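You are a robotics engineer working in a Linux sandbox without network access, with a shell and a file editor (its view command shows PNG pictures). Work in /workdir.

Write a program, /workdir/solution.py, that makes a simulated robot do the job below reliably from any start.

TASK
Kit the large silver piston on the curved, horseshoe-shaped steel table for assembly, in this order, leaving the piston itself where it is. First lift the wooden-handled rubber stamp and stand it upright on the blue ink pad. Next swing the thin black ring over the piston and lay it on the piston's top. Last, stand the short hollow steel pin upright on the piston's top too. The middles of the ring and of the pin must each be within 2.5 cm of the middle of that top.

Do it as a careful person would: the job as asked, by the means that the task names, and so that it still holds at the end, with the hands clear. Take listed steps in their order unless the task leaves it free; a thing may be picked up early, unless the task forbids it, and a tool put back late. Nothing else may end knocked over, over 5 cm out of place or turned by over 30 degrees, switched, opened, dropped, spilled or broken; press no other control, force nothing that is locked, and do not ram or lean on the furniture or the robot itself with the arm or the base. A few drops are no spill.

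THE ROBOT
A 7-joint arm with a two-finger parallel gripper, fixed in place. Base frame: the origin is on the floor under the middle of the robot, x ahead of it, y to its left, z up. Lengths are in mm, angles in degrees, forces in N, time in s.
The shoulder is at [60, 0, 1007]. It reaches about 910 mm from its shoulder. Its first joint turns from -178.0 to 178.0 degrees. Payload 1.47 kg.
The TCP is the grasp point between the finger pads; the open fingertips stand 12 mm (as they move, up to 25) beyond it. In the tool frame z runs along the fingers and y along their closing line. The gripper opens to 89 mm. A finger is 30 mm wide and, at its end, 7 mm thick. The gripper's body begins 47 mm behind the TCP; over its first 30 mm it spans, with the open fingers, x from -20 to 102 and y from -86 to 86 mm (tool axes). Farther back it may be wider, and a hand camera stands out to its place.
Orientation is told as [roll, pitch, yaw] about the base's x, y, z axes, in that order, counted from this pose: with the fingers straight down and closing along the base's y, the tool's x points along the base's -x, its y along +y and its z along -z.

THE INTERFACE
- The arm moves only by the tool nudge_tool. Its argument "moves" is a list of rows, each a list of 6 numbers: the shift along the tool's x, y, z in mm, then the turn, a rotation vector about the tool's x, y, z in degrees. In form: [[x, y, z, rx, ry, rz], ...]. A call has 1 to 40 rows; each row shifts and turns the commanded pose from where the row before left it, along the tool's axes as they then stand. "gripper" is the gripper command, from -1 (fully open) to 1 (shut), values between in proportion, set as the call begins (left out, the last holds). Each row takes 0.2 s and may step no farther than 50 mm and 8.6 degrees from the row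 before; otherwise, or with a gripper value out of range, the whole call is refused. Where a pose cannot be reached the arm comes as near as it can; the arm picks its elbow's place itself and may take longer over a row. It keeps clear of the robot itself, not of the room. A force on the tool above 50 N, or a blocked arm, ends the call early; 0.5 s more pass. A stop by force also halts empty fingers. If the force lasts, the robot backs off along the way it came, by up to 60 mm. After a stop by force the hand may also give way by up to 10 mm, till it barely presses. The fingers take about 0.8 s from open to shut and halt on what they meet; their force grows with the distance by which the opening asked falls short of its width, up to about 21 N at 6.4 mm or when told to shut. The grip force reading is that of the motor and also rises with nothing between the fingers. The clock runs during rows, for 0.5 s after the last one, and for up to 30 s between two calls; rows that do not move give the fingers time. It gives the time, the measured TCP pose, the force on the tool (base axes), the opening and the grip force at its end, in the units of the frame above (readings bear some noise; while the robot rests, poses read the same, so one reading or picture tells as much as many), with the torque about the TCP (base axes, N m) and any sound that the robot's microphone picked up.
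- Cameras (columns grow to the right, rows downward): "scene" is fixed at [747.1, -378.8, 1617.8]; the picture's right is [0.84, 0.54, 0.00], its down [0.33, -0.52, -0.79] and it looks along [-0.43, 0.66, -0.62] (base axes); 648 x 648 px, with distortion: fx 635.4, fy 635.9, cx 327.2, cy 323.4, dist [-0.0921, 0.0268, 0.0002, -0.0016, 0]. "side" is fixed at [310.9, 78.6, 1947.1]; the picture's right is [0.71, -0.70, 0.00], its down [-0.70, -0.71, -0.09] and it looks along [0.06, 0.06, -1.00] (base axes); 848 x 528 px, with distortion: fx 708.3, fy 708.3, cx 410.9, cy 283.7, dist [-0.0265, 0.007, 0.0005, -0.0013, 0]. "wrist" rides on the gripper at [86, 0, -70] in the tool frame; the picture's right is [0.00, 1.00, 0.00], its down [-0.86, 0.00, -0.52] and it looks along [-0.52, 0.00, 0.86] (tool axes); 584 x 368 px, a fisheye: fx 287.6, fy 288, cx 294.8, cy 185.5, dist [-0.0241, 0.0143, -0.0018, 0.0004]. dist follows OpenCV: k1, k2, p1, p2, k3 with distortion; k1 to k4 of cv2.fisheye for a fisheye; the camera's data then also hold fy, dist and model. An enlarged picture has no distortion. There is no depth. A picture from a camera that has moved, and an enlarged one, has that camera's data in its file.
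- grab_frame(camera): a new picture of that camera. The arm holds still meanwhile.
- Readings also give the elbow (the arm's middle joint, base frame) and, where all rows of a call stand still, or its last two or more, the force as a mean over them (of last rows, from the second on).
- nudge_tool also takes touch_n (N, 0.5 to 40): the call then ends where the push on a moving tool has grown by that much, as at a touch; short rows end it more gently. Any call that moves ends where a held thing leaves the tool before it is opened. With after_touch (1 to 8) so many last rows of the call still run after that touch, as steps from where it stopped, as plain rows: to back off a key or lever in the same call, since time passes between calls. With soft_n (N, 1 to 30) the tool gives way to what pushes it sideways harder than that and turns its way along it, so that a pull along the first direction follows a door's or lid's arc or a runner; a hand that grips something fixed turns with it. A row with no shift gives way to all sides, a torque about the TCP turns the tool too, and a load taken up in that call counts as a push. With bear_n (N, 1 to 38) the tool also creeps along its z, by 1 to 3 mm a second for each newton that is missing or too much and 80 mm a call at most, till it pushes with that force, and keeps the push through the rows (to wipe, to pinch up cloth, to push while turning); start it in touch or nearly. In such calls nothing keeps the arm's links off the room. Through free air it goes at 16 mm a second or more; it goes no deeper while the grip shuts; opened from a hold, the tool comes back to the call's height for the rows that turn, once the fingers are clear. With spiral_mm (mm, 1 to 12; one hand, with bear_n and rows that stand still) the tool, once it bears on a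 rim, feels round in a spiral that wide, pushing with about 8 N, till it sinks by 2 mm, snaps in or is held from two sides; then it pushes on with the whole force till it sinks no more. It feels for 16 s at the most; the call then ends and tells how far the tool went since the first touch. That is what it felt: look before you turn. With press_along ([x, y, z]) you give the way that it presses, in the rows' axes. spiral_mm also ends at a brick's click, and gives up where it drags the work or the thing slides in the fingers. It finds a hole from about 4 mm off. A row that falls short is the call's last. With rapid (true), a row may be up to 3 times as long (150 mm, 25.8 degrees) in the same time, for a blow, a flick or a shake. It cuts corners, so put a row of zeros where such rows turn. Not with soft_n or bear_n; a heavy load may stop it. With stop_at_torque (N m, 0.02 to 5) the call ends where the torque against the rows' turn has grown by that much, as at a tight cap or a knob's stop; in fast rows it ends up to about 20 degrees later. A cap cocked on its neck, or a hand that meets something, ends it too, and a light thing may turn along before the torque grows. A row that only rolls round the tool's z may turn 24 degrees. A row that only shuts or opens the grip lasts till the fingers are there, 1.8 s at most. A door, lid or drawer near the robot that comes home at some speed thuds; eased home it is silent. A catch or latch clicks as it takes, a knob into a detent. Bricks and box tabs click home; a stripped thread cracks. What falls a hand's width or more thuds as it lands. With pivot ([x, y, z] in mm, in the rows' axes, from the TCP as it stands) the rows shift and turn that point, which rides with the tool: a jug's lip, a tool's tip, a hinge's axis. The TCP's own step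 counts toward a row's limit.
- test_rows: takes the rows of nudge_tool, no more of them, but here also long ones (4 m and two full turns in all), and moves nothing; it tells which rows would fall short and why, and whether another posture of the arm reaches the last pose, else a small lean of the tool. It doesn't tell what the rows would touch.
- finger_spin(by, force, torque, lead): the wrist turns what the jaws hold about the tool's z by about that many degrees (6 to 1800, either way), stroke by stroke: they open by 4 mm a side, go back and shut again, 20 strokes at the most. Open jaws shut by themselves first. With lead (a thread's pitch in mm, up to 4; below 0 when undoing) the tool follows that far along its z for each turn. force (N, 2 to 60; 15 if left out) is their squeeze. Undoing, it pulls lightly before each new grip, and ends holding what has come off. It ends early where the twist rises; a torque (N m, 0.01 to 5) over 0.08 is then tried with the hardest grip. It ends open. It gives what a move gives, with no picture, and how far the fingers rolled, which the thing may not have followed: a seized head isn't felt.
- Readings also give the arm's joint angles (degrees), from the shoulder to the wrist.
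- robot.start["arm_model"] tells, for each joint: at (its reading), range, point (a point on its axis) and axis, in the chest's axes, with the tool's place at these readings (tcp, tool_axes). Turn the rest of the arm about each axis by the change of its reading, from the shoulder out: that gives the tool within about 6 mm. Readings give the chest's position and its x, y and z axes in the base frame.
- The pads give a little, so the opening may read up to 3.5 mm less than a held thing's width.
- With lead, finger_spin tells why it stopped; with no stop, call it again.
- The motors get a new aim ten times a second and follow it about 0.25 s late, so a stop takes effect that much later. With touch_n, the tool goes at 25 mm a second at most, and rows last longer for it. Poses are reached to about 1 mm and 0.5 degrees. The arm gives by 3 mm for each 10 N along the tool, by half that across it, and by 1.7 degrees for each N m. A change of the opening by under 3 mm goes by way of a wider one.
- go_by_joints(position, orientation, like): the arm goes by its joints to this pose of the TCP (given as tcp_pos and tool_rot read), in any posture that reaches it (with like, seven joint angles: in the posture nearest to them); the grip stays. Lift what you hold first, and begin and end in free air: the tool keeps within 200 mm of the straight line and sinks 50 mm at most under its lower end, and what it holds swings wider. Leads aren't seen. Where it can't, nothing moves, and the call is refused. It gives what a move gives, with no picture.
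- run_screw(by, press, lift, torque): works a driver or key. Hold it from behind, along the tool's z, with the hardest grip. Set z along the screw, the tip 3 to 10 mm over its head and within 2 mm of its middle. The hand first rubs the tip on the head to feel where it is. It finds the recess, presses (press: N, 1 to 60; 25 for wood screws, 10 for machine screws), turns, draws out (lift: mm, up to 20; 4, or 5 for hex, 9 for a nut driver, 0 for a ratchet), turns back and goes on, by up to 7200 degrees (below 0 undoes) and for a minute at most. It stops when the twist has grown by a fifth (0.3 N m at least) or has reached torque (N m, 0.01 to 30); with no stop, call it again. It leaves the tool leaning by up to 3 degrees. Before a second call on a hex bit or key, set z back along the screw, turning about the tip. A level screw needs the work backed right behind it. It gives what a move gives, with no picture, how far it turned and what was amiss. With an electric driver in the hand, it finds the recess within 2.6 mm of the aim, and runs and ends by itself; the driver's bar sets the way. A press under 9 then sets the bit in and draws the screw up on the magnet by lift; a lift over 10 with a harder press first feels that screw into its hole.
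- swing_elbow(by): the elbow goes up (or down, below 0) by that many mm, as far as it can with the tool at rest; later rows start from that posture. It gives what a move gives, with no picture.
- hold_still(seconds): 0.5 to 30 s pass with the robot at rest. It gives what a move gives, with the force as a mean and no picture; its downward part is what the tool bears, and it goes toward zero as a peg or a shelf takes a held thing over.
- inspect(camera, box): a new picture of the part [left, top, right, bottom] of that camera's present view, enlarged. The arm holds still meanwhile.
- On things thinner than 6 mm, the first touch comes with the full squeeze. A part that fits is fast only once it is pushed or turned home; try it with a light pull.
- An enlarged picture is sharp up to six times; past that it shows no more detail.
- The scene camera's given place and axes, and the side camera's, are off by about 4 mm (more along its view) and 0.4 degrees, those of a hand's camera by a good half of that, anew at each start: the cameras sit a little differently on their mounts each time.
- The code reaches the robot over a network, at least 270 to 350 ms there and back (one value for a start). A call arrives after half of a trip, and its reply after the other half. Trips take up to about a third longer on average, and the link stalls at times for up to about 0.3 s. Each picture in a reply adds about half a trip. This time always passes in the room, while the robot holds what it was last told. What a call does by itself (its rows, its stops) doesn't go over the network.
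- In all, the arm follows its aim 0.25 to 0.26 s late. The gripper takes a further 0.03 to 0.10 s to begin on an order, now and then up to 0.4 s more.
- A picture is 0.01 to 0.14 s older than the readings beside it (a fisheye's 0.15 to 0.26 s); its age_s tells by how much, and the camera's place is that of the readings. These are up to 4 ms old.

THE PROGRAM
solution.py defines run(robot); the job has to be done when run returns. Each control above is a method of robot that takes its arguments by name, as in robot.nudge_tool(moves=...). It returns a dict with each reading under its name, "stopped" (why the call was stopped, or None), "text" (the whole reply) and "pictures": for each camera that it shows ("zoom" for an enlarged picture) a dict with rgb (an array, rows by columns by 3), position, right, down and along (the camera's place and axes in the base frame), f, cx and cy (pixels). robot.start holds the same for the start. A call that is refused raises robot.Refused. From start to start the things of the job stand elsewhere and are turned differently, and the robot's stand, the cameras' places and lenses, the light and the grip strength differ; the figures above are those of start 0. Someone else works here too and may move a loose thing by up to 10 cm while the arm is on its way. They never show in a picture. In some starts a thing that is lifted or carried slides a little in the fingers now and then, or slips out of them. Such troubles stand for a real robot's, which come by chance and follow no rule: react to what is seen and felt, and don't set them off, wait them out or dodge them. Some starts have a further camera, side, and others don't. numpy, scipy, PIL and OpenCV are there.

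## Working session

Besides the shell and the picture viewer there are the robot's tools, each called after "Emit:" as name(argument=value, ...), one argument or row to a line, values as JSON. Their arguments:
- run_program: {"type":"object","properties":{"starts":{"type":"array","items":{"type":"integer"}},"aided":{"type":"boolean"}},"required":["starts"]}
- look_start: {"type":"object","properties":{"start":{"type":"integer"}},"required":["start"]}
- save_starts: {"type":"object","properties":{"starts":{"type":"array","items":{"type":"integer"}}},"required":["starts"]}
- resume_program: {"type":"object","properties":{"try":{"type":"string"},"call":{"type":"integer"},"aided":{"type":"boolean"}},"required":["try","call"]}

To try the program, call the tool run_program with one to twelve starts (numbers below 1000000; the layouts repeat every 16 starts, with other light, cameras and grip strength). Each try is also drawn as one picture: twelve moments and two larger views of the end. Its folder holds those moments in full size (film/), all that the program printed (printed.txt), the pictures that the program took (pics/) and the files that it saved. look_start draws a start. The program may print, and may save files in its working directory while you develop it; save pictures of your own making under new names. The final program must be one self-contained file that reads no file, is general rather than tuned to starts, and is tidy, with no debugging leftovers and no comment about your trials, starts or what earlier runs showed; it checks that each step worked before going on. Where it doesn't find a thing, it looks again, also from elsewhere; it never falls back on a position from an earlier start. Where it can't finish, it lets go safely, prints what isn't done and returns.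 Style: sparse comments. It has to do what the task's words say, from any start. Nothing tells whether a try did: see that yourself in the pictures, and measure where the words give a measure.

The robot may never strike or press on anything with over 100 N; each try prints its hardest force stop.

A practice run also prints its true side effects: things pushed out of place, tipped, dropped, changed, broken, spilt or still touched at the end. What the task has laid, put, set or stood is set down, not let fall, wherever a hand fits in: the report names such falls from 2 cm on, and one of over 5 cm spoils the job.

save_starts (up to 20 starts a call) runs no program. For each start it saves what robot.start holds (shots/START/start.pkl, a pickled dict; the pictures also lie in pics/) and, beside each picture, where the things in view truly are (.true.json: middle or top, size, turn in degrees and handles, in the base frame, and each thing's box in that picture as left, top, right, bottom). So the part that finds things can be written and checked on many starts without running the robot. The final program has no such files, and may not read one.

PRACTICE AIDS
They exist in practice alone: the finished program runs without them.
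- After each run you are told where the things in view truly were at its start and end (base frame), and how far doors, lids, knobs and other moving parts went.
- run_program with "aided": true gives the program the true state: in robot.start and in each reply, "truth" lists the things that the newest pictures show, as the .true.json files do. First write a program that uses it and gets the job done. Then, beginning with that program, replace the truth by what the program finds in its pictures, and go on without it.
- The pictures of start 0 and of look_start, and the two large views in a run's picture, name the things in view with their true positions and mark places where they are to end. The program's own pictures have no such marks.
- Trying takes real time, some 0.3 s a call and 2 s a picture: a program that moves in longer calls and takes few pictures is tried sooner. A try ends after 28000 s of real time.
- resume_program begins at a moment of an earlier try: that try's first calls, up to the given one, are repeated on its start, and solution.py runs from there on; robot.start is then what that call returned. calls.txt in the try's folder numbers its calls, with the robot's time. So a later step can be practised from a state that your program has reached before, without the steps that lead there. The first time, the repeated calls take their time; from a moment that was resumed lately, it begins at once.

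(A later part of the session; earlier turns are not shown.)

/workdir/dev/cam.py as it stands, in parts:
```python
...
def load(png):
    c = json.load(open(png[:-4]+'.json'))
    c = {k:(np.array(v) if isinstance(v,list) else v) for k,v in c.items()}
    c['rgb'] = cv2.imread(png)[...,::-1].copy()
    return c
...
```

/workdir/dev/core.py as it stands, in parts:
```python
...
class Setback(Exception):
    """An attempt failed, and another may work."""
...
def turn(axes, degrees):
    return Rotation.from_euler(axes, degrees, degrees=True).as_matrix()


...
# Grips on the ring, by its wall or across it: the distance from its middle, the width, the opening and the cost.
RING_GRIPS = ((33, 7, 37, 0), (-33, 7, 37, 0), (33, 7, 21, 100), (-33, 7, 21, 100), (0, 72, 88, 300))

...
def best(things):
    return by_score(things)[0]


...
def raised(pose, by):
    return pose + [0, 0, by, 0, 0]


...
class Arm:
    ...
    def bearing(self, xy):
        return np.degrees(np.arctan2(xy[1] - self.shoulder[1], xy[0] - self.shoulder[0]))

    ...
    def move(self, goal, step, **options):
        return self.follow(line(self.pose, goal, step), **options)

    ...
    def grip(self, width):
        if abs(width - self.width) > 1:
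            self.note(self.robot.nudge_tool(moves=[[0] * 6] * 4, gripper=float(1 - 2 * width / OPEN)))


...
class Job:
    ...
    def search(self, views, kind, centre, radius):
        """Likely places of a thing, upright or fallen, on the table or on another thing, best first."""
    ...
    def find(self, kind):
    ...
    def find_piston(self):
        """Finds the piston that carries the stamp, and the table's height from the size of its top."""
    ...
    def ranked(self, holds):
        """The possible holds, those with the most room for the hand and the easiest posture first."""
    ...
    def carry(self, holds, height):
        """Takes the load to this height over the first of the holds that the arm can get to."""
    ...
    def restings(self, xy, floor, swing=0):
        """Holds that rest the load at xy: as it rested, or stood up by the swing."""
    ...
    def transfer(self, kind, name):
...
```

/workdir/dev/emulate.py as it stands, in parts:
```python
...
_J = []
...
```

```bash
cd /workdir && sed -n 940,950p dev/core.py; cat dev/build.sh; echo ------; cat dev/emulate.py; echo ------; cat dev/footer.py; echo -----; cat dev/mkres.sh; echo ----; cat dev/resume.py; echo; cat dev/log.py
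```

```text
    except (Stuck, Setback, robot.Refused) as trouble:
        left = ', '.join(f'the {kind} on the {name}' for kind, name in STEPS if kind not in job.done)
        print(f'Not done: {left} ({trouble}).')
    try:
        job.withdraw()
    except (Stuck, Setback, robot.Refused) as trouble:
        print(f'The hand could not be drawn clear ({trouble}).')
#!/bin/bash
# build.sh [config line]
cd /workdir
if [ -n "$1" ]; then (cat dev/core.py dev/footer.py; echo "$1"; cat dev/emulate.py) > solution.py; else cat dev/core.py dev/footer.py > solution.py; fi
python -c "import ast;ast.parse(open('solution.py').read())" && python -m pyflakes dev/core.py 2>/dev/null; true
------

# dev only: lets the load go somewhere along the carry, to practise the recovery
_J = []
_init = Job.__init__
def _init2(self, robot):
    _init(self, robot); _J.append(self)
    _J.append(np.random.default_rng(int(abs(robot.start['pictures']['scene']['position'][0]) * 1000) + _SEED))
    _J.append(list(_KINDS))
Job.__init__ = _init2
_follow = Arm.follow
def _follow2(self, poses, **options):
    job, rng, kinds = _J[:3]
    if job.load and job.load.thing.kind in kinds and len(poses) > 9 and not options and job.load.thing.rest == 'up':
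        kind = job.load.thing.kind; kinds.remove(kind)
        k = int(rng.uniform(*_RANGE[kind]) * (len(poses) - 3)) + 1
        tilt = [0, 0, 0, 0, rng.choice([-1, 1]) * rng.uniform(*_TILT) * (kind != 'ring')]
        if poses[k][2] > job.table + 115: tilt[4] *= 0.2
        if self.posture(poses[k] + tilt) is None: tilt[4] = abs(tilt[4])
        _follow(self, poses[:k] + line(poses[k - 1], poses[k] + tilt, 16))
        _follow(self, [p + tilt for p in poses[k + 1:k + 5]], gripper=0.3)
        self.grip(0)
        _OUT.append(f'EMULATED {kind} row {k}/{len(poses)} tilt {tilt[4]:.0f}')
        raise Setback('emulated slip')
    return _follow(self, poses, **options)
Arm.follow = _follow2

if globals().get('_WALL'):
    _grasps = Job.grasps
    Job.grasps = lambda self, thing: [h for h in _grasps(self, thing) if thing.kind != 'ring' or h.pose[4] == _WALL[int(abs(thing.xy[0]) > 440)]]

if globals().get('_ASKEW'):
    _pick = Job.pick
    def _pick2(self, thing):
        rng = _J[1]
        if thing.kind != 'stamp' or thing.rest != 'up' or self.setbacks: return _pick(self, thing)
        tilt, up, ahead = rng.choice(_ASKEW), rng.uniform(0, 12), rng.uniform(-4, 8)
        approach = Job.approach
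        def approach2(self, thing):
            hold = approach(self, thing)
            off = np.r_[turn('z', hold.pose[3]) @ [ahead, 0, up], 0, tilt]
            if self.arm.posture(hold.pose + off) is None: off[4] = abs(tilt)
            self.arm.move(self.arm.pose + off * [1, 1, 0, 1, 1], 10); _J.append(off)
            return replace(hold, pose=hold.pose + off)
        Job.approach = approach2
        try: _pick(self, thing)
        finally: Job.approach = approach
        off = _J.pop(); self.load.pose = self.load.pose - off
        self.arm.move(raised(self.arm.pose, 20) - off * [0, 0, 0, 0, 1], 6)
        print('askew', off.round().tolist())
    Job.pick = _pick2
    _seen = Job.as_seen
    def _seen2(self, hold):
        r = _seen(self, hold); print('seen', (r.pose - hold.pose).round().tolist()); return r
    Job.as_seen = _seen2
    STEPS = STEPS[:1]
    def work(self):
        self.find_piston()
        for kind in ('ring', 'pin', 'pad'): self.places.append(self.find(kind).xy)
        self.transfer('stamp', 'pad')
    Job.work = work
------


import sys as _sys, time as _time, traceback as _tb
def _show(x):
    if isinstance(x, Thing): return f'<{x.kind} {x.rest} {x.xy[0]:.1f},{x.xy[1]:.1f} z{x.floor:.1f} yaw{x.yaw:.0f} s{x.score:.2f}>'
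    if isinstance(x, np.ndarray): return str(np.round(x, 1).tolist()) if x.size < 9 else f'arr{x.shape}'
    if isinstance(x, (list, tuple)): return '[' + ', '.join(_show(y) for y in x[:3]) + (f' ..{len(x)}' if len(x) > 3 else '') + ']'
    if isinstance(x, View): return 'view'
    if isinstance(x, Hold): return f'H{_show(x.pose)}w{x.width}sw{x.swing}'
    if isinstance(x, float): return f'{x:.1f}'
    return str(x)[:60]
_OUT = []; _D = [0]
def _trace(owner, name, pre=False):
    f = getattr(owner, name) if not isinstance(owner, dict) else owner[name]
    def g(*a, **k):
        args = ', '.join(_show(x) for x in a if not isinstance(x, (Job, Arm)))
        if pre: _OUT.append(' ' * _D[0] + f'> {name}({args})')
        _D[0] += 1; t = _time.process_time()
        try:
            r = f(*a, **k)
        except Exception as e:
            _OUT.append(' ' * _D[0] + f'!! {name}({args}) {e!r}'[:300]); raise
        finally:
            _D[0] -= 1
        if not pre or r is not None: _OUT.append(' ' * _D[0] + f'{name}({args}) = {_show(r)} {_time.process_time() - t:.1f}s')
        return r
    if isinstance(owner, dict): owner[name] = g
    else: setattr(owner, name, g)
for _n in ('find', 'find_piston', 'pick', 'put_on', 'put_on_table', 'let_go', 'lower'):
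    if hasattr(Job, _n): _trace(Job, _n, True)
for _n in ('search', 'carry', 'fly_over', 'confirm'): _trace(Job, _n)
for _n in ('refine', 'black_all_round'): _trace(globals(), _n)
class _Spy:
    def __init__(s, robot): s.r = robot; s.start = robot.start; s.Refused = robot.Refused; s.n = 0; s.T = {}; s.tcp = np.zeros(3)
    def __getattr__(s, name):
        def call(**k):
            r = getattr(s.r, name)(**k); s.n += 1
            m = f'#{s.n} {name} ' + ' '.join(f'{a}={len(b) if a == "moves" else _show(b)}' for a, b in k.items() if a not in ('like', 'orientation'))
            if 'tcp_pos' in r:
                s.tcp = np.array(r['tcp_pos'])
                m += f" t{r['t']} {r['tcp_pos']} {r['tool_rot']} F{r['force'][2]} w{r['grip_width']}/{r['finger_force']} j{np.round(r['joint angles']).astype(int).tolist()}"
                m += ''.join(' | ' + l[:70] for l in r['text'].split('\n') if any(w in l for w in ('stopped', 'heard', 'reach', 'leant')))
            _OUT.append(' ' * _D[0] + m)
            for t in r.get('truth', []):
                o = s.T.get(t['name'])
                if 'tilt' in t and 'small' not in t['name'] and (not o or np.abs(np.subtract(o['centre'], t['centre'])).max() > 1.1 or abs(o['tilt'] - t['tilt']) > 1):
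                    _OUT.append(f"          TRUE {t['name']} {t['centre']} yaw {t['yaw']} tilt {t['tilt']} rel {_show(t['centre'] - s.tcp)}"); s.T[t['name']] = t
            return r
        return call
_run = run
def run(robot):
    try:
        (globals().get('_custom') or _run)(_Spy(robot))
    except Exception:
        _OUT.append(_tb.format_exc()); print(_tb.format_exc()[-200:])
    open('out.txt', 'w').write('\n'.join(_OUT) + '\n')
    print('cpu', round(_time.process_time()), '; '.join(l.split('!!')[1].strip().split('(')[0] + ':' + l.split("('")[-1].replace('stopped in row', '')[:34] for l in _OUT if '!!' in l and any(w in l for w in ('pick(', 'put_on(', 'put_on_table(', 'find'))))
-----
#!/bin/bash
# mkres.sh LAYOUT "config"
cd /workdir
M=$(python -c "
import pickle; s = pickle.load(open('shots/$1/start.pkl','rb')); print(pickle.dumps({k: s[k] for k in ('arm_model', 'chest axes', 'chest position')}).hex())")
(cat dev/core.py dev/footer.py; echo "_MODEL='$M'; $2"; cat dev/resume.py) > solution.py
----

import pickle as _pk
def _custom(robot):
    st = _pk.loads(bytes.fromhex(_MODEL))
    last = robot.hold_still(seconds=0.5)
    robot.start = {**st, **{k: v for k, v in last.items() if k != 'pictures'}, 'pictures': {c: robot.grab_frame(camera=c)['pictures'][c] for c in ('scene', 'wrist')}}
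    job = Job(robot); job.table = _TABLE
    job.things = {k: Thing(k, np.array(v[:2], float), _TABLE + v[2], v[3], score=v[4]) for k, v in _THINGS.items()}
    job.places = [np.array(p, float) for p in _PLACES]; job.done = set(_DONE); job.set_down = set(_DONE); job.setbacks = 1
    try:
        for kind, name in _STEPS: job.transfer(kind, name); job.done.add(kind)
    except Stuck as e: print('STUCK', e)
    job.withdraw()

import sys, re
# log.py run first_call last_call [kind]
lines = open(f'/workdir/runs/{sys.argv[1]}/out.txt').read().split('\n')
a, b = int(sys.argv[2]), int(sys.argv[3]); kind = sys.argv[4] if len(sys.argv) > 4 else None
brief = len(sys.argv) > 5
n = 0
for l in lines:
    m = re.match(r'\s*#(\d+)', l)
    if m: n = int(m.group(1))
    if not a <= n <= b: continue
    l = l.strip()
    if 'grab_frame' in l or 'inspect' in l or l.startswith('> lower') or l.startswith('> let_go') or l.startswith('!! lower'): continue
    if l.startswith('refine'):
        if brief or (kind and f'<{kind}' not in l): continue
        l = 'refine ' + l.split(' = ')[1]
    if l.startswith(('choose', 'carry', 'fly_over')): l = l.split('(')[0] + ' ' + l.split(') = ')[-1]
    if l.startswith('confirm'): l = 'confirm ' + l.split('(view, ')[1]
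    if l.startswith('search'): l = 'search ' + l.split(' = ')[1]
    if l.startswith(('!! choose', '!! carry', '!! fly_over')) or l.startswith('find('): continue
    if l.startswith('#'):
        if brief and '|' not in l: continue
        l = re.sub(r'position=\[.*?\] ', '', l).replace('nudge_tool moves=', 'n').replace('go_by_joints', 'fly').replace('gripper=', 'g').replace('touch_n=', 'T')
        l = re.sub(r' t[\d.]+ ', ' ', l).replace('stopped in row', 'row').replace('the force on the tool changed by as much as was asked', 'touch').replace('the commanded pose is now', '')
    l = re.sub(r'(\d)\.\d(?=[,\]> ])', r'\1', l).replace(', ', ',')
    l = re.sub(r' [\d.]+s$', '', l)
    print(l[:170])
```

```bash
cd /workdir && cat dev/mc.py; echo ------; cat dev/mc0.py; ls runs | tail -40; nproc
```

```text
import sys, pickle, json, glob, time, numpy as np
sys.path.insert(0, 'dev')
import core
from core import *
Job.as_seen = lambda self, hold: hold
NAMES = {'rubber stamp': 'stamp', 'ink pad': 'pad', 'piston ring': 'ring', 'large piston': 'piston', 'piston pin': 'pin'}
def truth(n):
    T = {}
    for f in glob.glob(f'shots/{n}/pics/*.true.json'):
        d = json.load(open(f)); d = d if isinstance(d, list) else next(v for v in d.values() if isinstance(v, list))
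        for t in d:
            if t['name'] in NAMES: T[NAMES[t['name']]] = t
    return T
class Fake:
    class Refused(Exception): pass
    def __init__(s, st): s.start = st; s.a = Arm(s); s.minj2 = 0; s.w = 89
    def reply(s, stopped=None):
        _, _, p, R = s.a.chain(s.a.joints); s.minj2 = min(s.minj2, s.a.joints[1])
        r = dict(tcp_pos=p, tool_rot=Rotation.from_matrix(R @ DOWN).as_euler('xyz', degrees=True), grip_width=s.w, stopped=stopped); r['joint angles'] = s.a.joints
        return r
    def go_by_joints(s, position, orientation, like): s.a.joints = np.array(like); return s.reply()
core.refine = lambda view, thing: replace(thing, score=1)
def follow(self, poses, **o):
    f = self.robot; touch = o.get('touch_n') == 2.5
    if touch: poses = [raised(poses[-1], 13)]
    lo, hi = self.model['range'].T
    for p in poses:
        for _ in range(4): j, e = f.a.towards(f.a.joints, p); f.a.joints = np.clip(j, np.r_[lo[:3], 22, lo[4:]], hi)
        f.minj2 = min(f.minj2, f.a.joints[1])
    self.note(f.reply())
    if np.linalg.norm(self.pose[:3] - poses[-1][:3]) > 12: raise Setback('short')
    return touch
Arm.follow = follow
def grip(self, w): self.robot.w = self.width = w if w else self.robot.hold.width
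Arm.grip = grip
class J(Job):
    def look(s, skip=None): return None
    def grips(s, hold): return True
    def approach(s, thing):
        h = s.robot.hold = Job.approach(s, thing); s.log.append(f'G{h.pose[4]:.0f}/{h.swing}/{h.width}'); return h
    def find(s, kind): s.overlook(s.things[kind].xy); return s.things[kind]
    def let_go(s):
        s.log.append('!' + __import__('traceback').extract_tb(sys.exc_info()[2])[-3].name + ':' + str(sys.exc_info()[1])[:16]); Job.let_go(s)
LINE = np.array([(700, 100), (615,100),(480,125),(380,160),(280,220),(180,290),(100,350)], float)
if __name__ == '__main__':
  rng = np.random.default_rng(int(sys.argv[1])); picks = []; bad = 0
  for it in range(int(sys.argv[2])):
    n = rng.integers(16); st = pickle.load(open(f'shots/{n}/start.pkl', 'rb')); T = truth(n)
    if len(T) < 5: continue
    f = Fake(st); job = J(f); job.table = 945.; job.log = []
    th = {k: Thing(k, np.array(t['centre'][:2], float), 945., t['yaw'], score=1) for k, t in T.items()}
    R = turn('z', 0 if th['piston'].xy[0] > 300 else -90)[:2, :2]
    th['bolt'] = Thing('bolt', th['piston'].xy + R @ [-127, 95], 945.)
    job.places = [th[k].xy for k in ('ring', 'pin', 'pad')]
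    kind = rng.choice(sys.argv[3].split(','))
    th['stamp'] = Thing('stamp', th['pad'].xy, 958., th['pad'].yaw, score=1)
    if kind == 'pin': th['ring'] = Thing('ring', th['piston'].xy, 1068., score=1)
    a, b = th['piston'].xy, th[{'stamp': 'pad'}.get(kind, kind)].xy if kind != 'pin' else th['pin'].xy
    while True:
        xy = a + (b - a) * rng.uniform(0, 1.1) + rng.normal(0, 35, 2)
        t = Thing(kind, xy, 945., rng.uniform(-180, 180), rng.choice(list(RESTS[kind])), score=1)
        if kind == 'ring' and rng.random() < 0.5: t.xy = a + turn('z', rng.normal(0, 40))[:2, :2] @ ((b - a) / apart(a, b)) * rng.uniform(101, 130)
        if rng.random() < float(sys.argv[4]):
            t.floor = 1068.; t.xy = a + turn('z', rng.uniform(0, 360))[:2, 0] * rng.uniform(19, 40); break
        others = np.vstack([o.cloud() for k, o in th.items() if k != kind])
        from scipy.spatial import cKDTree
        if apart(t.xy, a) > 75 and cKDTree(others[:, :2]).query(t.outline()[:, :2])[0].min() > 3 and apart(t.xy, th['pad'].xy) > 45: break
    th[kind] = t; job.things = th; t0 = time.process_time()
    try: job.transfer(kind, dict(STEPS)[kind]); ok = True
    except Stuck as e: ok = False
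    picks.append(sum(l[0] == 'G' for l in job.log))
    if not ok or f.minj2 < -43.5 or any(l[0] == '!' for l in job.log) or picks[-1] > 3:
        bad += not ok
        print(n, ok, kind, t.rest, (R.T @ t.xy).round(), round(t.yaw + (0 if R[0,0] > .5 else 90)), 'd', round(apart(t.xy, a)), 'j2', round(f.minj2), ' '.join(l for i, l in enumerate(job.log[:6]) if i == 0 or l != job.log[i - 1]), f'{time.process_time() - t0:.0f}s', flush=True)
  print('n', len(picks), 'bad', bad, np.bincount(picks))
------
import sys; sys.path.insert(0, 'dev')
from mc import *
for n in range(16):
    st = pickle.load(open(f'shots/{n}/start.pkl', 'rb')); T = {}
    for m in (n, n + 16): T.update(truth(m))
    if len(T) < 5: print(n, 'missing'); continue
    f = Fake(st); job = J(f); job.table = 945.; job.log = []
    th = {k: Thing(k, np.array(t['centre'][:2], float), 1068. if k == 'stamp' else 945., t['yaw'], score=1) for k, t in T.items()}
    R = turn('z', 0 if th['piston'].xy[0] > 300 else -90)[:2, :2]
    th['bolt'] = Thing('bolt', th['piston'].xy + R @ [-127, 95], 945.)
    job.places = [th[k].xy for k in ('ring', 'pin', 'pad')]; job.things = th; t0 = time.process_time()
    d = {k: (R.T @ th[k].xy).round().tolist() for k in ('piston', 'ring', 'pin', 'pad')}
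    try:
        for k, b in STEPS: job.transfer(k, b)
    except Stuck as e: print(e)
    print(n, job.arm.shoulder.round(), d, round(f.minj2), job.log[:5], f'{time.process_time() - t0:.1f}')
023_start68
024_start68
025_start68
025_start70
025_start71
025_start72
025_start73
025_start74
026_start68
026_start70
026_start71
026_start72
026_start73
026_start74
027_start100
027_start101
027_start102
027_start103
027_start104
027_start105
027_start106
027_start107
027_start108
027_start109
028_start110
028_start111
028_start112
028_start113
028_start114
028_start115
028_start1204
028_start2317
028_start3422
028_start4535
028_start5640
028_start6753
029_start112
029_start114
030_start112
031_start114
2
```

```bash
cd /workdir && sed -i 's/(0, 72, 88, 300))/(0, 74, 88, 300))/' dev/core.py && cat >> dev/emulate.py <<'EOF'

if globals().get('_PROP'):
    _put_on = Job.put_on
    _P = []
    def _put_on2(self, name):
        rng = _J[1]
        if self.load.thing.kind != 'ring' or _P: return _put_on(self, name)
        _P.append(1)
        bolt = self.things['bolt']
        xy = bolt.xy + turn('z', rng.uniform(0, 360))[:2, 0] * rng.uniform(*_PROP)
        hold = self.carry(self.ranked(self.restings(xy, self.table + 22)), 12)
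        self.arm.move(raised(hold.pose, 2), 5)
        self.arm.grip(40)
        self.arm.move(raised(self.arm.pose, 40), 10)
        self.arm.grip(0)
        print('prop', (xy - bolt.xy).round().tolist(), 'bolt', bolt.xy.round().tolist())
        raise Setback('emulated slip')
    Job.put_on = _put_on2
    STEPS = STEPS[:2]
    def work(self):
        self.find_piston()
        for kind in ('ring', 'pin', 'pad'): self.places.append(self.find(kind).xy)
        self.things['bolt'] = best(self.search(self.views, 'bolt', self.things['piston'].xy, 400))
        for kind, name in STEPS:
            self.transfer(kind, name); self.done.add(kind)
    Job.work = work
EOF
dev/build.sh "_SEED=1; _KINDS=[]; _PROP=(27,48)"; (python dev/mc0.py > /tmp/mc0.txt 2>&1; python dev/mc.py 5 60 stamp,pin,ring 0.1 > /tmp/mc.txt 2>&1) & sleep 1; echo ok
```

```text
ok
```

Emit:
run_program(
  starts=[32,33,34,35,36,37],
  aided=true,
)

```text
start 32: the program ran to its end; ended at 170 s after 101 calls; force stops 0; side effects: piston ring on the floor; piston ring was dropped, not set down; picture: runs/032_start32/film.png
truly, at the start (base frame, mm): rubber stamp middle [615.0, 105.0, 1103.0], turned 0.0 degrees; ink pad middle [266.0, 219.0, 951.0], turned 29.0 degrees; piston ring middle [447.0, 122.0, 947.0], turned -75.0 degrees; large piston middle [615.0, 105.0, 1007.0], turned 25.0 degrees; piston pin middle [121.0, 239.0, 975.0], turned -107.0 degrees; small piston middle [450.0, -310.0, 932.0], turned -10.0 degrees; small piston middle [565.0, -315.0, 932.0], turned -3.0 degrees; parts scale middle [250.0, -380.0, 909.0], turned 0.0 degrees; small piston middle [680.0, -310.0, 932.0], turned 4.0 degrees; parts scale tare button middle [305.0, -466.0, 919.0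], slid to -0.0 (shut 0.0, open 2.0)
truly, at the end (base frame, mm): rubber stamp middle [266.0, 221.0, 993.0], turned 177.0 degrees; ink pad middle [266.0, 219.0, 951.0], turned 29.0 degrees; piston ring middle [452.0, 204.0, 2.0], turned -128.0 degrees; large piston middle [615.0, 105.0, 1007.0], turned 25.0 degrees; piston pin middle [121.0, 239.0, 975.0], turned -107.0 degrees; sponge middle [530.0, -570.0, 916.0]; sanding block middle [380.0, -565.0, 915.0], turned 85.0 degrees; small piston middle [450.0, -310.0, 932.0], turned -10.0 degrees; parts scale tare button middle [305.0, -466.0, 919.0], slid to -0.0 (shut 0.0, open 2.0); small piston middle [565.0, -315.0, 932.0], turned -3.0 degrees; parts scale middle [250.0, -380.0, 909.0], turned 0.0 degrees; small piston middle [680.0, -310.0, 932.0], turned 4.0 degrees; piston casting middle [790.0, -530.0, 964.0], turned 10.0 degrees; route card middle [230.0, -585.0, 900.0], turned 3.0 degrees
truly, parts that move: parts scale tare button slides from 0 (shut) to 2 (open) mm: -0 at the start, -0 to -0 on the way, -0 at the end
prop [-3.0, 38.0] bolt [487.0, 200.0]
Not done: the ring on the piston (the ring was not found).
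cpu 31 find:the ring was not found')

start 33: the program ran to its end; ended at 198 s after 91 calls; force stops 0; side effects: none; picture: runs/032_start33/film.png
truly, at the start (base frame, mm): rubber stamp middle [615.0, 105.0, 1103.0], turned 0.0 degrees; ink pad middle [94.0, 329.0, 951.0], turned 62.0 degrees; piston ring middle [393.0, 108.0, 947.0], turned 43.0 degrees; large piston middle [615.0, 105.0, 1007.0], turned 25.0 degrees; piston pin middle [207.0, 218.0, 975.0], turned -175.0 degrees
truly, at the end (base frame, mm): rubber stamp middle [92.0, 330.0, 993.0], turned -146.0 degrees; ink pad middle [94.0, 329.0, 951.0], turned 62.0 degrees; piston ring middle [613.0, 108.0, 1071.0], turned -73.0 degrees; large piston middle [615.0, 105.0, 1007.0], turned 25.0 degrees; piston pin middle [207.0, 218.0, 975.0], turned -175.0 degrees
prop [-3.0, -29.0] bolt [488.0, 202.0]
cpu 32 pick:the fingers missed the ring')

start 34: the program ran to its end; ended at 153 s after 76 calls; force stops 0; side effects: none; picture: runs/032_start34/film.png
truly, at the start (base frame, mm): rubber stamp middle [665.0, 105.0, 1103.0], turned 0.0 degrees; ink pad middle [330.0, 249.0, 951.0], turned 126.0 degrees; piston ring middle [460.0, 142.0, 947.0], turned -141.0 degrees; large piston middle [665.0, 105.0, 1007.0], turned 25.0 degrees; piston pin middle [175.0, 310.0, 975.0], turned -85.0 degrees
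truly, at the end (base frame, mm): rubber stamp middle [331.0, 245.0, 993.0], turned -47.0 degrees; ink pad middle [330.0, 249.0, 951.0], turned 126.0 degrees; piston ring middle [665.0, 107.0, 1071.0], turned -106.0 degrees; large piston middle [665.0, 105.0, 1007.0], turned 25.0 degrees; piston pin middle [175.0, 310.0, 975.0], turned -85.0 degrees
cpu 26

start 35: the program ran to its end; ended at 157 s after 76 calls; force stops 0; side effects: none; picture: runs/032_start35/film.png
truly, at the start (base frame, mm): rubber stamp middle [665.0, 105.0, 1103.0], turned 0.0 degrees; ink pad middle [229.0, 262.0, 951.0], turned -46.0 degrees; piston ring middle [442.0, 178.0, 947.0], turned 130.0 degrees; large piston middle [665.0, 105.0, 1007.0], turned 25.0 degrees; piston pin middle [376.0, 290.0, 975.0], turned 31.0 degrees
truly, at the end (base frame, mm): rubber stamp middle [229.0, 261.0, 993.0], turned -42.0 degrees; ink pad middle [229.0, 262.0, 951.0], turned -46.0 degrees; piston ring middle [667.0, 104.0, 1071.0], turned 124.0 degrees; large piston middle [665.0, 105.0, 1007.0], turned 25.0 degrees; piston pin middle [376.0, 290.0, 975.0], turned 31.0 degrees
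cpu 29

start 36: the program ran to its end; ended at 174 s after 103 calls; force stops 0; side effects: piston ring on the floor; piston ring was dropped, not set down; picture: runs/032_start36/film.png
truly, at the start (base frame, mm): rubber stamp middle [665.0, 105.0, 1103.0], turned 0.0 degrees; ink pad middle [178.0, 308.0, 951.0], turned -136.0 degrees; piston ring middle [506.0, 84.0, 947.0], turned 48.0 degrees; large piston middle [665.0, 105.0, 1007.0], turned 25.0 degrees; piston pin middle [357.0, 242.0, 975.0], turned 6.0 degrees
truly, at the end (base frame, mm): rubber stamp middle [176.0, 309.0, 993.0], turned -161.0 degrees; ink pad middle [178.0, 308.0, 951.0], turned -136.0 degrees; piston ring middle [804.0, 482.0, 2.0], turned -154.0 degrees; large piston middle [665.0, 105.0, 1007.0], turned 25.0 degrees; piston pin middle [357.0, 242.0, 975.0], turned 6.0 degrees
truly, parts that move: parts scale tare button slides from 0 (shut) to 2 (open) mm: -0 at the start, -0 to -0 on the way, -0 at the end
prop [20.0, 31.0] bolt [543.0, 200.0]
Not done: the ring on the piston (the ring was not found).
cpu 32 find:the ring was not found')

start 37: the program ran to its end; ended at 176 s after 101 calls; force stops 0; side effects: piston ring on the floor; piston ring was dropped, not set down; picture: runs/032_start37/film.png
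truly, at the start (base frame, mm): rubber stamp middle [665.0, 105.0, 1103.0], turned 0.0 degrees; ink pad middle [176.0, 357.0, 951.0], turned 158.0 degrees; piston ring middle [416.0, 172.0, 947.0], turned -76.0 degrees; large piston middle [665.0, 105.0, 1007.0], turned 25.0 degrees; piston pin middle [153.0, 254.0, 975.0], turned 40.0 degrees; small piston middle [500.0, -310.0, 932.0], turned -10.0 degrees; parts scale middle [300.0, -380.0, 909.0], turned 0.0 degrees; small piston middle [615.0, -315.0, 932.0], turned -3.0 degrees
truly, at the end (base frame, mm): rubber stamp middle [177.0, 357.0, 993.0], turned -18.0 degrees; ink pad middle [176.0, 357.0, 951.0], turned 158.0 degrees; piston ring middle [695.0, 297.0, 2.0], turned -7.0 degrees; large piston middle [665.0, 105.0, 1007.0], turned 25.0 degrees; piston pin middle [153.0, 254.0, 975.0], turned 40.0 degrees
truly, parts that move: parts scale tare button slides from 0 (shut) to 2 (open) mm: -0 at the start, -0 to -0 on the way, -0 at the end
prop [15.0, 40.0] bolt [540.0, 202.0]
Not done: the ring on the piston (the ring was not found).
cpu 28 find:the ring was not found')
```

```bash
cd /workdir && python dev/log.py 032_start33 44 95 ring | head -90; cat /tmp/mc0.txt /tmp/mc.txt
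```

```text
#44 n15 T2 [395,76,969] [0,0,-171] F0 w36.9/0 j[14,-25,-1,141,-1,64,5] | row 8: the force on the tool changed by as much as was aske
#45 n4 g1 [395,76,970] [0,0,-171] F1 w7.4/27 j[14,-25,-1,141,0,64,5]
TRUE piston ring [390,110,947] yaw 46 tilt 0 rel [-5,33,-23]
#46 n4 [395,76,983] [0,-0,-171] F0 w7.4/28 j[14,-25,-1,138,0,67,5]
TRUE piston ring [391,110,961] yaw 46 tilt 1 rel [-4,33,-22]
#47 n17 [451,166,1004] [-0,-0,102] F-0 w7.4/27 j[5,-10,17,121,3,68,98]
TRUE piston ring [485,173,982] yaw -39 tilt 0 rel [33,6,-22]
carry H[452,166,992,-77,0]w7sw0
#48 n3 [452,165,993] [-0,-0,102] F-0 w7.4/27 j[5,-10,17,123,3,67,98]
TRUE piston ring [486,173,971] yaw -39 tilt 0 rel [33,7,-22]
#49 n4 g0 [452,165,993] [-0,-0,102] F0 w39.6/0 j[5,-10,17,123,3,67,98]
TRUE piston ring [484,178,956] yaw -38 tilt 14 rel [31,12,-37]
#50 n5 [453,166,1033] [-0,-0,102] F-0 w39.6/0 j[5,-11,17,117,3,73,98]
#51 n4 g1 [453,166,1033] [-0,-0,102] F0 w0.0/22 j[5,-11,17,117,3,73,98]
#52 n4 g-0 [453,166,1033] [-0,-0,102] F0 w50.0/0 j[5,-11,17,117,3,73,98]
> find(ring)
#53 n9 [453,166,1227] [0,0,102] F-0 w50.0/0 j[5,-1,18,75,0,107,100]
#54 fly [433,50,1226] [-0,12,-172] F0 w50.0/0 j[7,-23,0,99,0,91,0]
#56 fly [398,166,1226] [0,11,-153] F-0 w50.0/0 j[26,-22,0,99,0,91,0]
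search [<ring up 478,176 z941 yaw0 s0.73>,<ring up 606,100 z1064 yaw0 s0.21>,<ring up 568,90 z1064 yaw0 s0.16> ..8]
#58 fly [479,178,1226] [-0,11,-157] F-0 w50.0/0 j[25,-8,-2,86,0,90,0]
refine <ring up 481,178 z941 yaw0 s0.74>
confirm <ring up 479,178 z941 yaw0 s0.96>) = <ring up 481,178 z941 yaw0 s0.74>
> pick(<ring up 481,178 z941 yaw0 s0.74>)
#61 fly [471,146,1226] [0,-0,-16] F0 w50.0/0 j[25,0,-6,73,0,107,-144]
fly_over H[471,147,966,163,0]w7sw0
#62 n4 g0 [471,146,1226] [0,-0,-16] F-0 w20.7/0 j[26,0,-6,73,0,107,-143]
#63 n8 [469,147,1052] [0,0,-16] F0 w20.7/0 j[25,-8,-5,112,0,77,-143]
refine <ring up 486,177 z941 yaw0 s0.46>
#65 n1 [478,146,1052] [-0,0,-16] F-0 w20.7/0 j[25,-7,-5,110,-1,77,-143]
#66 n15 T4 [476,146,983] [0,-0,-16] F0 w20.7/0 j[25,-6,-5,121,0,65,-143]
#67 n16 T2 [476,147,970] [0,-0,-17] F0 w20.7/0 j[25,-5,-5,122,-1,63,-143] | row 8: the force on the tool changed by as much as was aske
#68 n4 g1 [477,148,974] [0,-0,-17] F0 w0.0/22 j[25,-6,-5,122,-1,63,-143] | row 3: the held thing left the tool; the commanded pose is
TRUE piston ring [487,180,957] yaw -42 tilt 16 rel [9,31,-17]
!! pick(<ring up 481,178 z941 yaw0 s0.74>) Setback('the fingers missed the ring')
#69 n4 g-0 [476,146,972] [0,-0,-17] F-1 w50.0/0 j[25,-6,-5,122,-1,63,-143]
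TRUE piston ring [487,185,956] yaw -39 tilt 14 rel [10,39,-16]
> find(ring)
#70 n11 [477,146,1227] [0,-0,-17] F0 w50.0/0 j[24,1,-4,72,0,106,-143]
#71 fly [486,177,1226] [0,12,-157] F0 w50.0/0 j[22,-7,1,85,0,90,0]
refine <ring up 483,186 z941 yaw0 s0.76>
confirm <ring up 486,177 z941 yaw0 s0.46>) = <ring up 483,186 z941 yaw0 s0.76>
> pick(<ring up 483,186 z941 yaw0 s0.76>)
#74 fly [483,186,1225] [-0,-0,-86] F0 w50.0/0 j[22,7,2,65,0,108,-70]
fly_over H[483,186,954,93,0]w74sw0
#75 n4 g-1 [483,186,1226] [-0,-0,-86] F-0 w87.9/0 j[22,7,2,65,0,108,-70]
#76 n8 [483,187,1055] [0,0,-86] F-0 w87.9/0 j[21,-3,2,106,0,77,-70]
refine <ring up 485,182 z941 yaw0 s0.67>
#78 n1 [486,182,1054] [0,0,-86] F0 w87.9/0 j[21,-3,2,106,0,77,-71]
#79 n17 T4 [486,182,967] [0,0,-86] F0 w87.9/0 j[21,-1,2,118,0,63,-71]
#80 n14 T2 [486,181,957] [0,0,-86] F0 w88.5/0 j[21,0,2,119,0,61,-71] | row 8: the force on the tool changed by as much as was aske
#81 n4 g1 [486,182,962] [0,0,-86] F8 w74.9/27 j[21,-1,2,118,0,62,-71]
#82 n4 [485,181,972] [0,0,-86] F-0 w74.9/27 j[21,-1,2,118,0,64,-70]
TRUE piston ring [485,185,965] yaw -41 tilt 14 rel [-0,3,-7]
> put_on(piston)
#83 n13 [611,107,1110] [-0,-0,-118] F-0 w74.9/27 j[14,20,-4,68,1,93,-51]
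TRUE piston ring [613,111,1103] yaw -73 tilt 14 rel [1,3,-7]
carry H[611,106,1085,60,0]w74sw0
#85 n1 [611,104,1110] [0,0,-119] F-0 w74.9/27 j[14,19,-4,69,1,92,-51]
TRUE piston ring [613,107,1103] yaw -73 tilt 14 rel [1,2,-7]
#86 n19 T2 [609,104,1087] [0,0,-119] F-0 w74.9/27 j[14,18,-4,75,1,88,-51] | row 14: the force on the tool changed by as much as was ask
TRUE piston ring [612,107,1081] yaw -73 tilt 14 rel [2,3,-6]
#87 n4 g-1 [610,103,1087] [0,0,-119] F-0 w88.4/0 j[14,18,-4,75,1,88,-51]
TRUE piston ring [613,108,1071] yaw -73 tilt 4 rel [3,4,-16]
#88 n3 [611,104,1110] [0,0,-119] F0 w88.4/0 j[13,19,-4,69,1,92,-51]
> find(ring)
#89 n9 [610,104,1227] [0,11,-169] F-0 w88.4/0 j[17,17,-8,55,3,97,-2]
refine <ring up 612,108 z1064 yaw-33 s0.89>
black_all_round(view,<ring up 612,108 z1064 yaw-33 s0.89>) = True
confirm <ring up 611,103 z1064 yaw-33 s1.00>) = <ring up 612,108 z1064 yaw-33 s0.89>

0 [  60.   -0. 1007.] {'piston': [615.0, 105.0], 'ring': [447.0, 122.0], 'pin': [121.0, 239.0], 'pad': [266.0, 219.0]} -43 ['G12/0.0/28', 'G0/0.0/7', 'G24/0.0/22'] 3.6
1 [  60.    0. 1007.] {'piston': [615.0, 105.0], 'ring': [393.0, 108.0], 'pin': [207.0, 218.0], 'pad': [94.0, 329.0]} -40 ['G12/0.0/28', 'G0/0.0/7', 'G12/0.0/22'] 3.9
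2 [  60.   -0. 1007.] {'piston': [665.0, 105.0], 'ring': [460.0, 142.0], 'pin': [175.0, 310.0], 'pad': [330.0, 249.0]} -37 ['G12/0.0/28', 'G0/0.0/7', 'G12/0.0/22'] 4.1
3 [  60.    0. 1007.] {'piston': [665.0, 105.0], 'ring': [442.0, 178.0], 'pin': [376.0, 290.0], 'pad': [229.0, 262.0]} -40 ['G12/0.0/28', 'G0/0.0/7', 'G12/0.0/22'] 4.1
4 [  60.   -0. 1007.] {'piston': [665.0, 105.0], 'ring': [506.0, 84.0], 'pin': [357.0, 242.0], 'pad': [178.0, 308.0]} -30 ['G12/0.0/28', 'G0/0.0/7', 'G12/0.0/22'] 4.4
5 [  60.    0. 1007.] {'piston': [665.0, 105.0], 'ring': [416.0, 172.0], 'pin': [153.0, 254.0], 'pad': [176.0, 357.0]} -33 ['G12/0.0/28', 'G0/0.0/7', 'G12/0.0/22'] 4.1
6 [  60.   -0. 1007.] {'piston': [615.0, 105.0], 'ring': [383.0, 142.0], 'pin': [240.0, 339.0], 'pad': [155.0, 302.0]} -34 ['G12/0.0/28', 'G0/0.0/7', 'G12/0.0/22'] 4.0
7 [  60.    0. 1007.] {'piston': [615.0, 105.0], 'ring': [426.0, 178.0], 'pin': [320.0, 294.0], 'pad': [100.0, 351.0]} -42 ['G12/0.0/28', 'G0/0.0/7', 'G12/0.0/22'] 3.3
8 [  60.   -0. 1007.] {'piston': [665.0, 105.0], 'ring': [399.0, 232.0], 'pin': [509.0, 54.0], 'pad': [243.0, 305.0]} -28 ['G12/0.0/28', 'G0/0.0/7', 'G24/0.0/22'] 4.4
9 [  60.   -0. 1007.] {'piston': [665.0, 105.0], 'ring': [467.0, 154.0], 'pin': [473.0, 56.0], 'pad': [275.0, 174.0]} -33 ['G12/0.0/28', 'G0/0.0/7', 'G12/0.0/22'] 4.0
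10 [  60.    0. 1007.] {'piston': [665.0, 105.0], 'ring': [471.0, 111.0], 'pin': [190.0, 201.0], 'pad': [187.0, 332.0]} -43 ['G12/0.0/28', 'G0/0.0/7', 'G24/0.0/22'] 4.6
11 [  60.   -0. 1007.] {'piston': [615.0, 105.0], 'ring': [274.0, 170.0], 'pin': [188.0, 176.0], 'pad': [421.0, 152.0]} -40 ['G12/0.0/28', 'G0/0.0/7', 'G24/0.0/22'] 3.9
12 [  60.    0. 1007.] {'piston': [665.0, 105.0], 'ring': [473.0, 142.0], 'pin': [295.0, 142.0], 'pad': [260.0, 240.0]} -33 ['G12/0.0/28', 'G0/0.0/7', 'G12/0.0/22'] 4.5
13 [  60.    0. 1007.] {'piston': [665.0, 105.0], 'ring': [289.0, 235.0], 'pin': [406.0, 129.0], 'pad': [167.0, 271.0]} -43 ['G12/0.0/28', 'G0/0.0/7', 'G12/0.0/22'] 4.4
14 [  60.   -0. 1007.] {'piston': [615.0, 105.0], 'ring': [361.0, 124.0], 'pin': [122.0, 263.0], 'pad': [229.0, 248.0]} -42 ['G12/0.0/28', 'G0/0.0/7', 'G24/0.0/22'] 4.1
15 [  60.   -0. 1007.] {'piston': [615.0, 105.0], 'ring': [421.0, 177.0], 'pin': [144.0, 287.0], 'pad': [234.0, 221.0]} -42 ['G12/0.0/28', 'G0/0.0/7', 'G12/0.0/22'] 3.3
4 False pin side [577. 132.] -149 d 92 j2 0 !approach:there is no room 2s
3 True ring up [656. 219.] -73 d 114 j2 0 G0/0.0/7 !transfer:there is no way  G0/0.0/7 22s
0 True stamp side [527.  59.] -51 d 99 j2 -36 G55/0/70 !transfer:there is no way  G55/0/54 G-30/90/28 G12/0.0/28 6s
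n 60 bad 1 [ 1 38  4 16  1]
```

View /workdir/runs/032_start32/film.png

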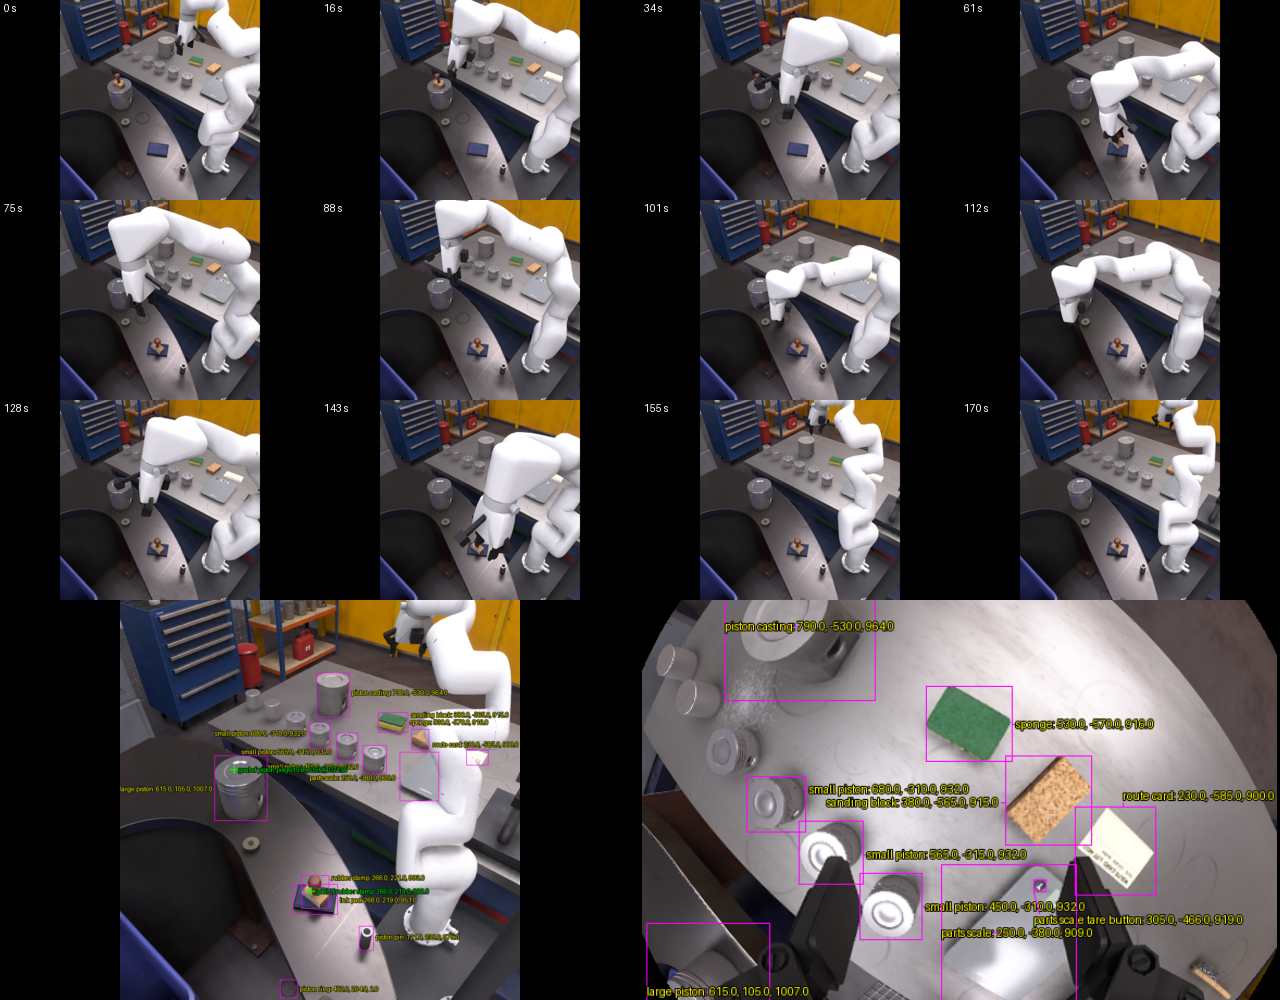

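```bash
cd /workdir && python - <<'EOF'
import re
s = open('dev/emulate.py').read()
s = s.replace("""        bolt = self.things['bolt']
        xy = bolt.xy + turn('z', rng.uniform(0, 360))[:2, 0] * rng.uniform(*_PROP)
        hold = self.carry(self.ranked(self.restings(xy, self.table + 22)), 12)
""", """        bolt = self.things.pop('bolt')
        xy = bolt.xy + turn('z', self.arm.bearing(bolt.xy) - 25 - 110 + rng.uniform(-50, 50))[:2, 0] * rng.uniform(*_PROP)
        hold = self.carry(self.ranked(self.restings(xy, self.table + 22)), 12)
        self.things['bolt'] = bolt
""")
open('dev/emulate.py', 'w').write(s)
EOF
dev/build.sh "_SEED=2; _KINDS=[]; _PROP=(25,48)"; python dev/log.py 032_start34 44 60 ring | head -30
```

```text
#44 n16 T2 [450,172,969] [0,-0,-160] F0 w36.7/0 j[21,-8,3,125,0,63,4] | row 10: the force on the tool changed by as much as was ask
#45 n4 g1 [450,173,970] [0,0,-160] F2 w8.3/22 j[21,-8,3,125,0,63,4]
TRUE piston ring [462,141,947] yaw -138 tilt 0 rel [11,-32,-23]
#46 n4 [451,172,984] [0,-0,-160] F0 w8.3/21 j[21,-8,3,123,0,65,4]
TRUE piston ring [463,141,961] yaw -138 tilt 0 rel [11,-31,-23]
#47 n6 [495,209,1003] [0,0,-158] F0 w0.0/17 j[22,1,4,109,0,69,5] | row 6: the held thing left the tool; the commanded pose is
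TRUE piston ring [507,171,955] yaw -132 tilt 14 rel [11,-38,-48]
#48 n4 g-0 [495,208,1003] [0,0,-158] F0 w49.4/0 j[22,1,4,110,0,69,5]
> find(ring)
#49 n10 [495,209,1229] [0,0,-158] F-0 w49.4/0 j[22,12,5,57,-1,110,5]
#50 fly [475,118,1230] [-0,12,-164] F-0 w49.4/0 j[16,-12,0,90,0,91,0]
#52 fly [427,227,1229] [0,12,-148] F0 w49.4/0 j[32,-12,0,90,0,91,0]
search [<ring up 505,166 z944 yaw0 s0.72>,<ring up 662,102 z1067 yaw0 s0.27>,<ring up 323,248 z957 yaw0 s0.16> ..10]
#54 fly [506,169,1230] [0,11,-159] F-0 w49.4/0 j[27,-3,-5,80,0,91,0]
refine <ring up 507,170 z944 yaw0 s0.76>
confirm <ring up 507,169 z944 yaw0 s0.97>) = <ring up 507,170 z944 yaw0 s0.76>
> pick(<ring up 507,170 z944 yaw0 s0.76>)
#57 fly [479,153,1230] [0,0,120] F0 w49.4/0 j[25,3,-5,68,0,108,79]
fly_over H[479,153,969,-59,0]w7sw0
#58 n4 g0 [479,153,1230] [0,0,120] F0 w36.8/0 j[25,3,-5,68,0,108,79]
#59 n8 [478,154,1057] [0,0,120] F-0 w36.8/0 j[24,-6,-4,109,0,77,80]
refine <ring up 505,170 z944 yaw0 s0.51>
```

Emit:
run_program(
  starts=[32,34,35,36,37,38],
  aided=true,
)

```text
start 32: the program ran to its end; ended at 164 s after 80 calls; force stops 0; side effects: none; picture: runs/033_start32/film.png
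truly, at the start (base frame, mm): rubber stamp middle [615.0, 105.0, 1103.0], turned 0.0 degrees; ink pad middle [266.0, 219.0, 951.0], turned 29.0 degrees; piston ring middle [447.0, 122.0, 947.0], turned -75.0 degrees; large piston middle [615.0, 105.0, 1007.0], turned 25.0 degrees; piston pin middle [121.0, 239.0, 975.0], turned -107.0 degrees; small piston middle [450.0, -310.0, 932.0], turned -10.0 degrees; small piston middle [565.0, -315.0, 932.0], turned -3.0 degrees; parts scale middle [250.0, -380.0, 909.0], turned 0.0 degrees; small piston middle [680.0, -310.0, 932.0], turned 4.0 degrees; parts scale tare button middle [305.0, -466.0, 919.0], slid to -0.0 (shut 0.0, open 2.0)
truly, at the end (base frame, mm): rubber stamp middle [265.0, 219.0, 993.0], turned 178.0 degrees; ink pad middle [266.0, 219.0, 951.0], turned 29.0 degrees; piston ring middle [616.0, 107.0, 1071.0], turned -64.0 degrees; large piston middle [615.0, 105.0, 1007.0], turned 25.0 degrees; piston pin middle [121.0, 239.0, 975.0], turned -107.0 degrees
truly, parts that move: parts scale tare button slides from 0 (shut) to 2 (open) mm: -0 at the start, -0 to -0 on the way, -0 at the end
prop [-16.0, -34.0] bolt [487.0, 200.0]
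cpu 28

start 34: the program ran to its end; ended at 160 s after 80 calls; force stops 0; side effects: none; picture: runs/033_start34/film.png
truly, at the start (base frame, mm): rubber stamp middle [665.0, 105.0, 1103.0], turned 0.0 degrees; ink pad middle [330.0, 249.0, 951.0], turned 126.0 degrees; piston ring middle [460.0, 142.0, 947.0], turned -141.0 degrees; large piston middle [665.0, 105.0, 1007.0], turned 25.0 degrees; piston pin middle [175.0, 310.0, 975.0], turned -85.0 degrees
truly, at the end (base frame, mm): rubber stamp middle [331.0, 246.0, 993.0], turned -48.0 degrees; ink pad middle [330.0, 249.0, 951.0], turned 126.0 degrees; piston ring middle [666.0, 103.0, 1071.0], turned -116.0 degrees; large piston middle [665.0, 105.0, 1007.0], turned 25.0 degrees; piston pin middle [175.0, 310.0, 975.0], turned -85.0 degrees
prop [-25.0, -25.0] bolt [538.0, 202.0]
cpu 27

start 35: the program ran to its end; ended at 156 s after 76 calls; force stops 0; side effects: none; picture: runs/033_start35/film.png
truly, at the start (base frame, mm): rubber stamp middle [665.0, 105.0, 1103.0], turned 0.0 degrees; ink pad middle [229.0, 262.0, 951.0], turned -46.0 degrees; piston ring middle [442.0, 178.0, 947.0], turned 130.0 degrees; large piston middle [665.0, 105.0, 1007.0], turned 25.0 degrees; piston pin middle [376.0, 290.0, 975.0], turned 31.0 degrees
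truly, at the end (base frame, mm): rubber stamp middle [232.0, 263.0, 993.0], turned -42.0 degrees; ink pad middle [229.0, 262.0, 951.0], turned -46.0 degrees; piston ring middle [667.0, 103.0, 1071.0], turned 135.0 degrees; large piston middle [665.0, 105.0, 1007.0], turned 25.0 degrees; piston pin middle [376.0, 290.0, 975.0], turned 31.0 degrees
cpu 29

start 36: the program ran to its end; ended at 167 s after 79 calls; force stops 0; side effects: none; picture: runs/033_start36/film.png
truly, at the start (base frame, mm): rubber stamp middle [665.0, 105.0, 1103.0], turned 0.0 degrees; ink pad middle [178.0, 308.0, 951.0], turned -136.0 degrees; piston ring middle [506.0, 84.0, 947.0], turned 48.0 degrees; large piston middle [665.0, 105.0, 1007.0], turned 25.0 degrees; piston pin middle [357.0, 242.0, 975.0], turned 6.0 degrees
truly, at the end (base frame, mm): rubber stamp middle [177.0, 308.0, 993.0], turned -161.0 degrees; ink pad middle [178.0, 308.0, 951.0], turned -136.0 degrees; piston ring middle [664.0, 105.0, 1071.0], turned 89.0 degrees; large piston middle [665.0, 105.0, 1007.0], turned 25.0 degrees; piston pin middle [357.0, 242.0, 975.0], turned 6.0 degrees
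prop [2.0, -27.0] bolt [544.0, 200.0]
cpu 28

start 37: the program ran to its end; ended at 158 s after 76 calls; force stops 0; side effects: none; picture: runs/033_start37/film.png
truly, at the start (base frame, mm): rubber stamp middle [665.0, 105.0, 1103.0], turned 0.0 degrees; ink pad middle [176.0, 357.0, 951.0], turned 158.0 degrees; piston ring middle [416.0, 172.0, 947.0], turned -76.0 degrees; large piston middle [665.0, 105.0, 1007.0], turned 25.0 degrees; piston pin middle [153.0, 254.0, 975.0], turned 40.0 degrees; small piston middle [500.0, -310.0, 932.0], turned -10.0 degrees; parts scale middle [300.0, -380.0, 909.0], turned 0.0 degrees; small piston middle [615.0, -315.0, 932.0], turned -3.0 degrees
truly, at the end (base frame, mm): rubber stamp middle [178.0, 365.0, 993.0], turned -17.0 degrees; ink pad middle [176.0, 357.0, 951.0], turned 158.0 degrees; piston ring middle [663.0, 102.0, 1071.0], turned -83.0 degrees; large piston middle [665.0, 105.0, 1007.0], turned 25.0 degrees; piston pin middle [153.0, 254.0, 975.0], turned 40.0 degrees
cpu 27

start 38: the program ran to its end; ended at 164 s after 76 calls; force stops 1, the hardest at 50 N; side effects: none; picture: runs/033_start38/film.png
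truly, at the start (base frame, mm): rubber stamp middle [615.0, 105.0, 1103.0], turned 0.0 degrees; ink pad middle [155.0, 302.0, 951.0], turned 51.0 degrees; piston ring middle [383.0, 142.0, 947.0], turned -10.0 degrees; large piston middle [615.0, 105.0, 1007.0], turned 25.0 degrees; piston pin middle [240.0, 339.0, 975.0], turned -109.0 degrees; small piston middle [450.0, -310.0, 932.0], turned -10.0 degrees; small piston middle [565.0, -315.0, 932.0], turned -3.0 degrees
truly, at the end (base frame, mm): rubber stamp middle [155.0, 301.0, 993.0], turned -159.0 degrees; ink pad middle [155.0, 303.0, 951.0], turned 51.0 degrees; piston ring middle [618.0, 102.0, 1071.0], turned -73.0 degrees; large piston middle [615.0, 105.0, 1007.0], turned 25.0 degrees; piston pin middle [240.0, 339.0, 975.0], turned -109.0 degrees
cpu 29
```

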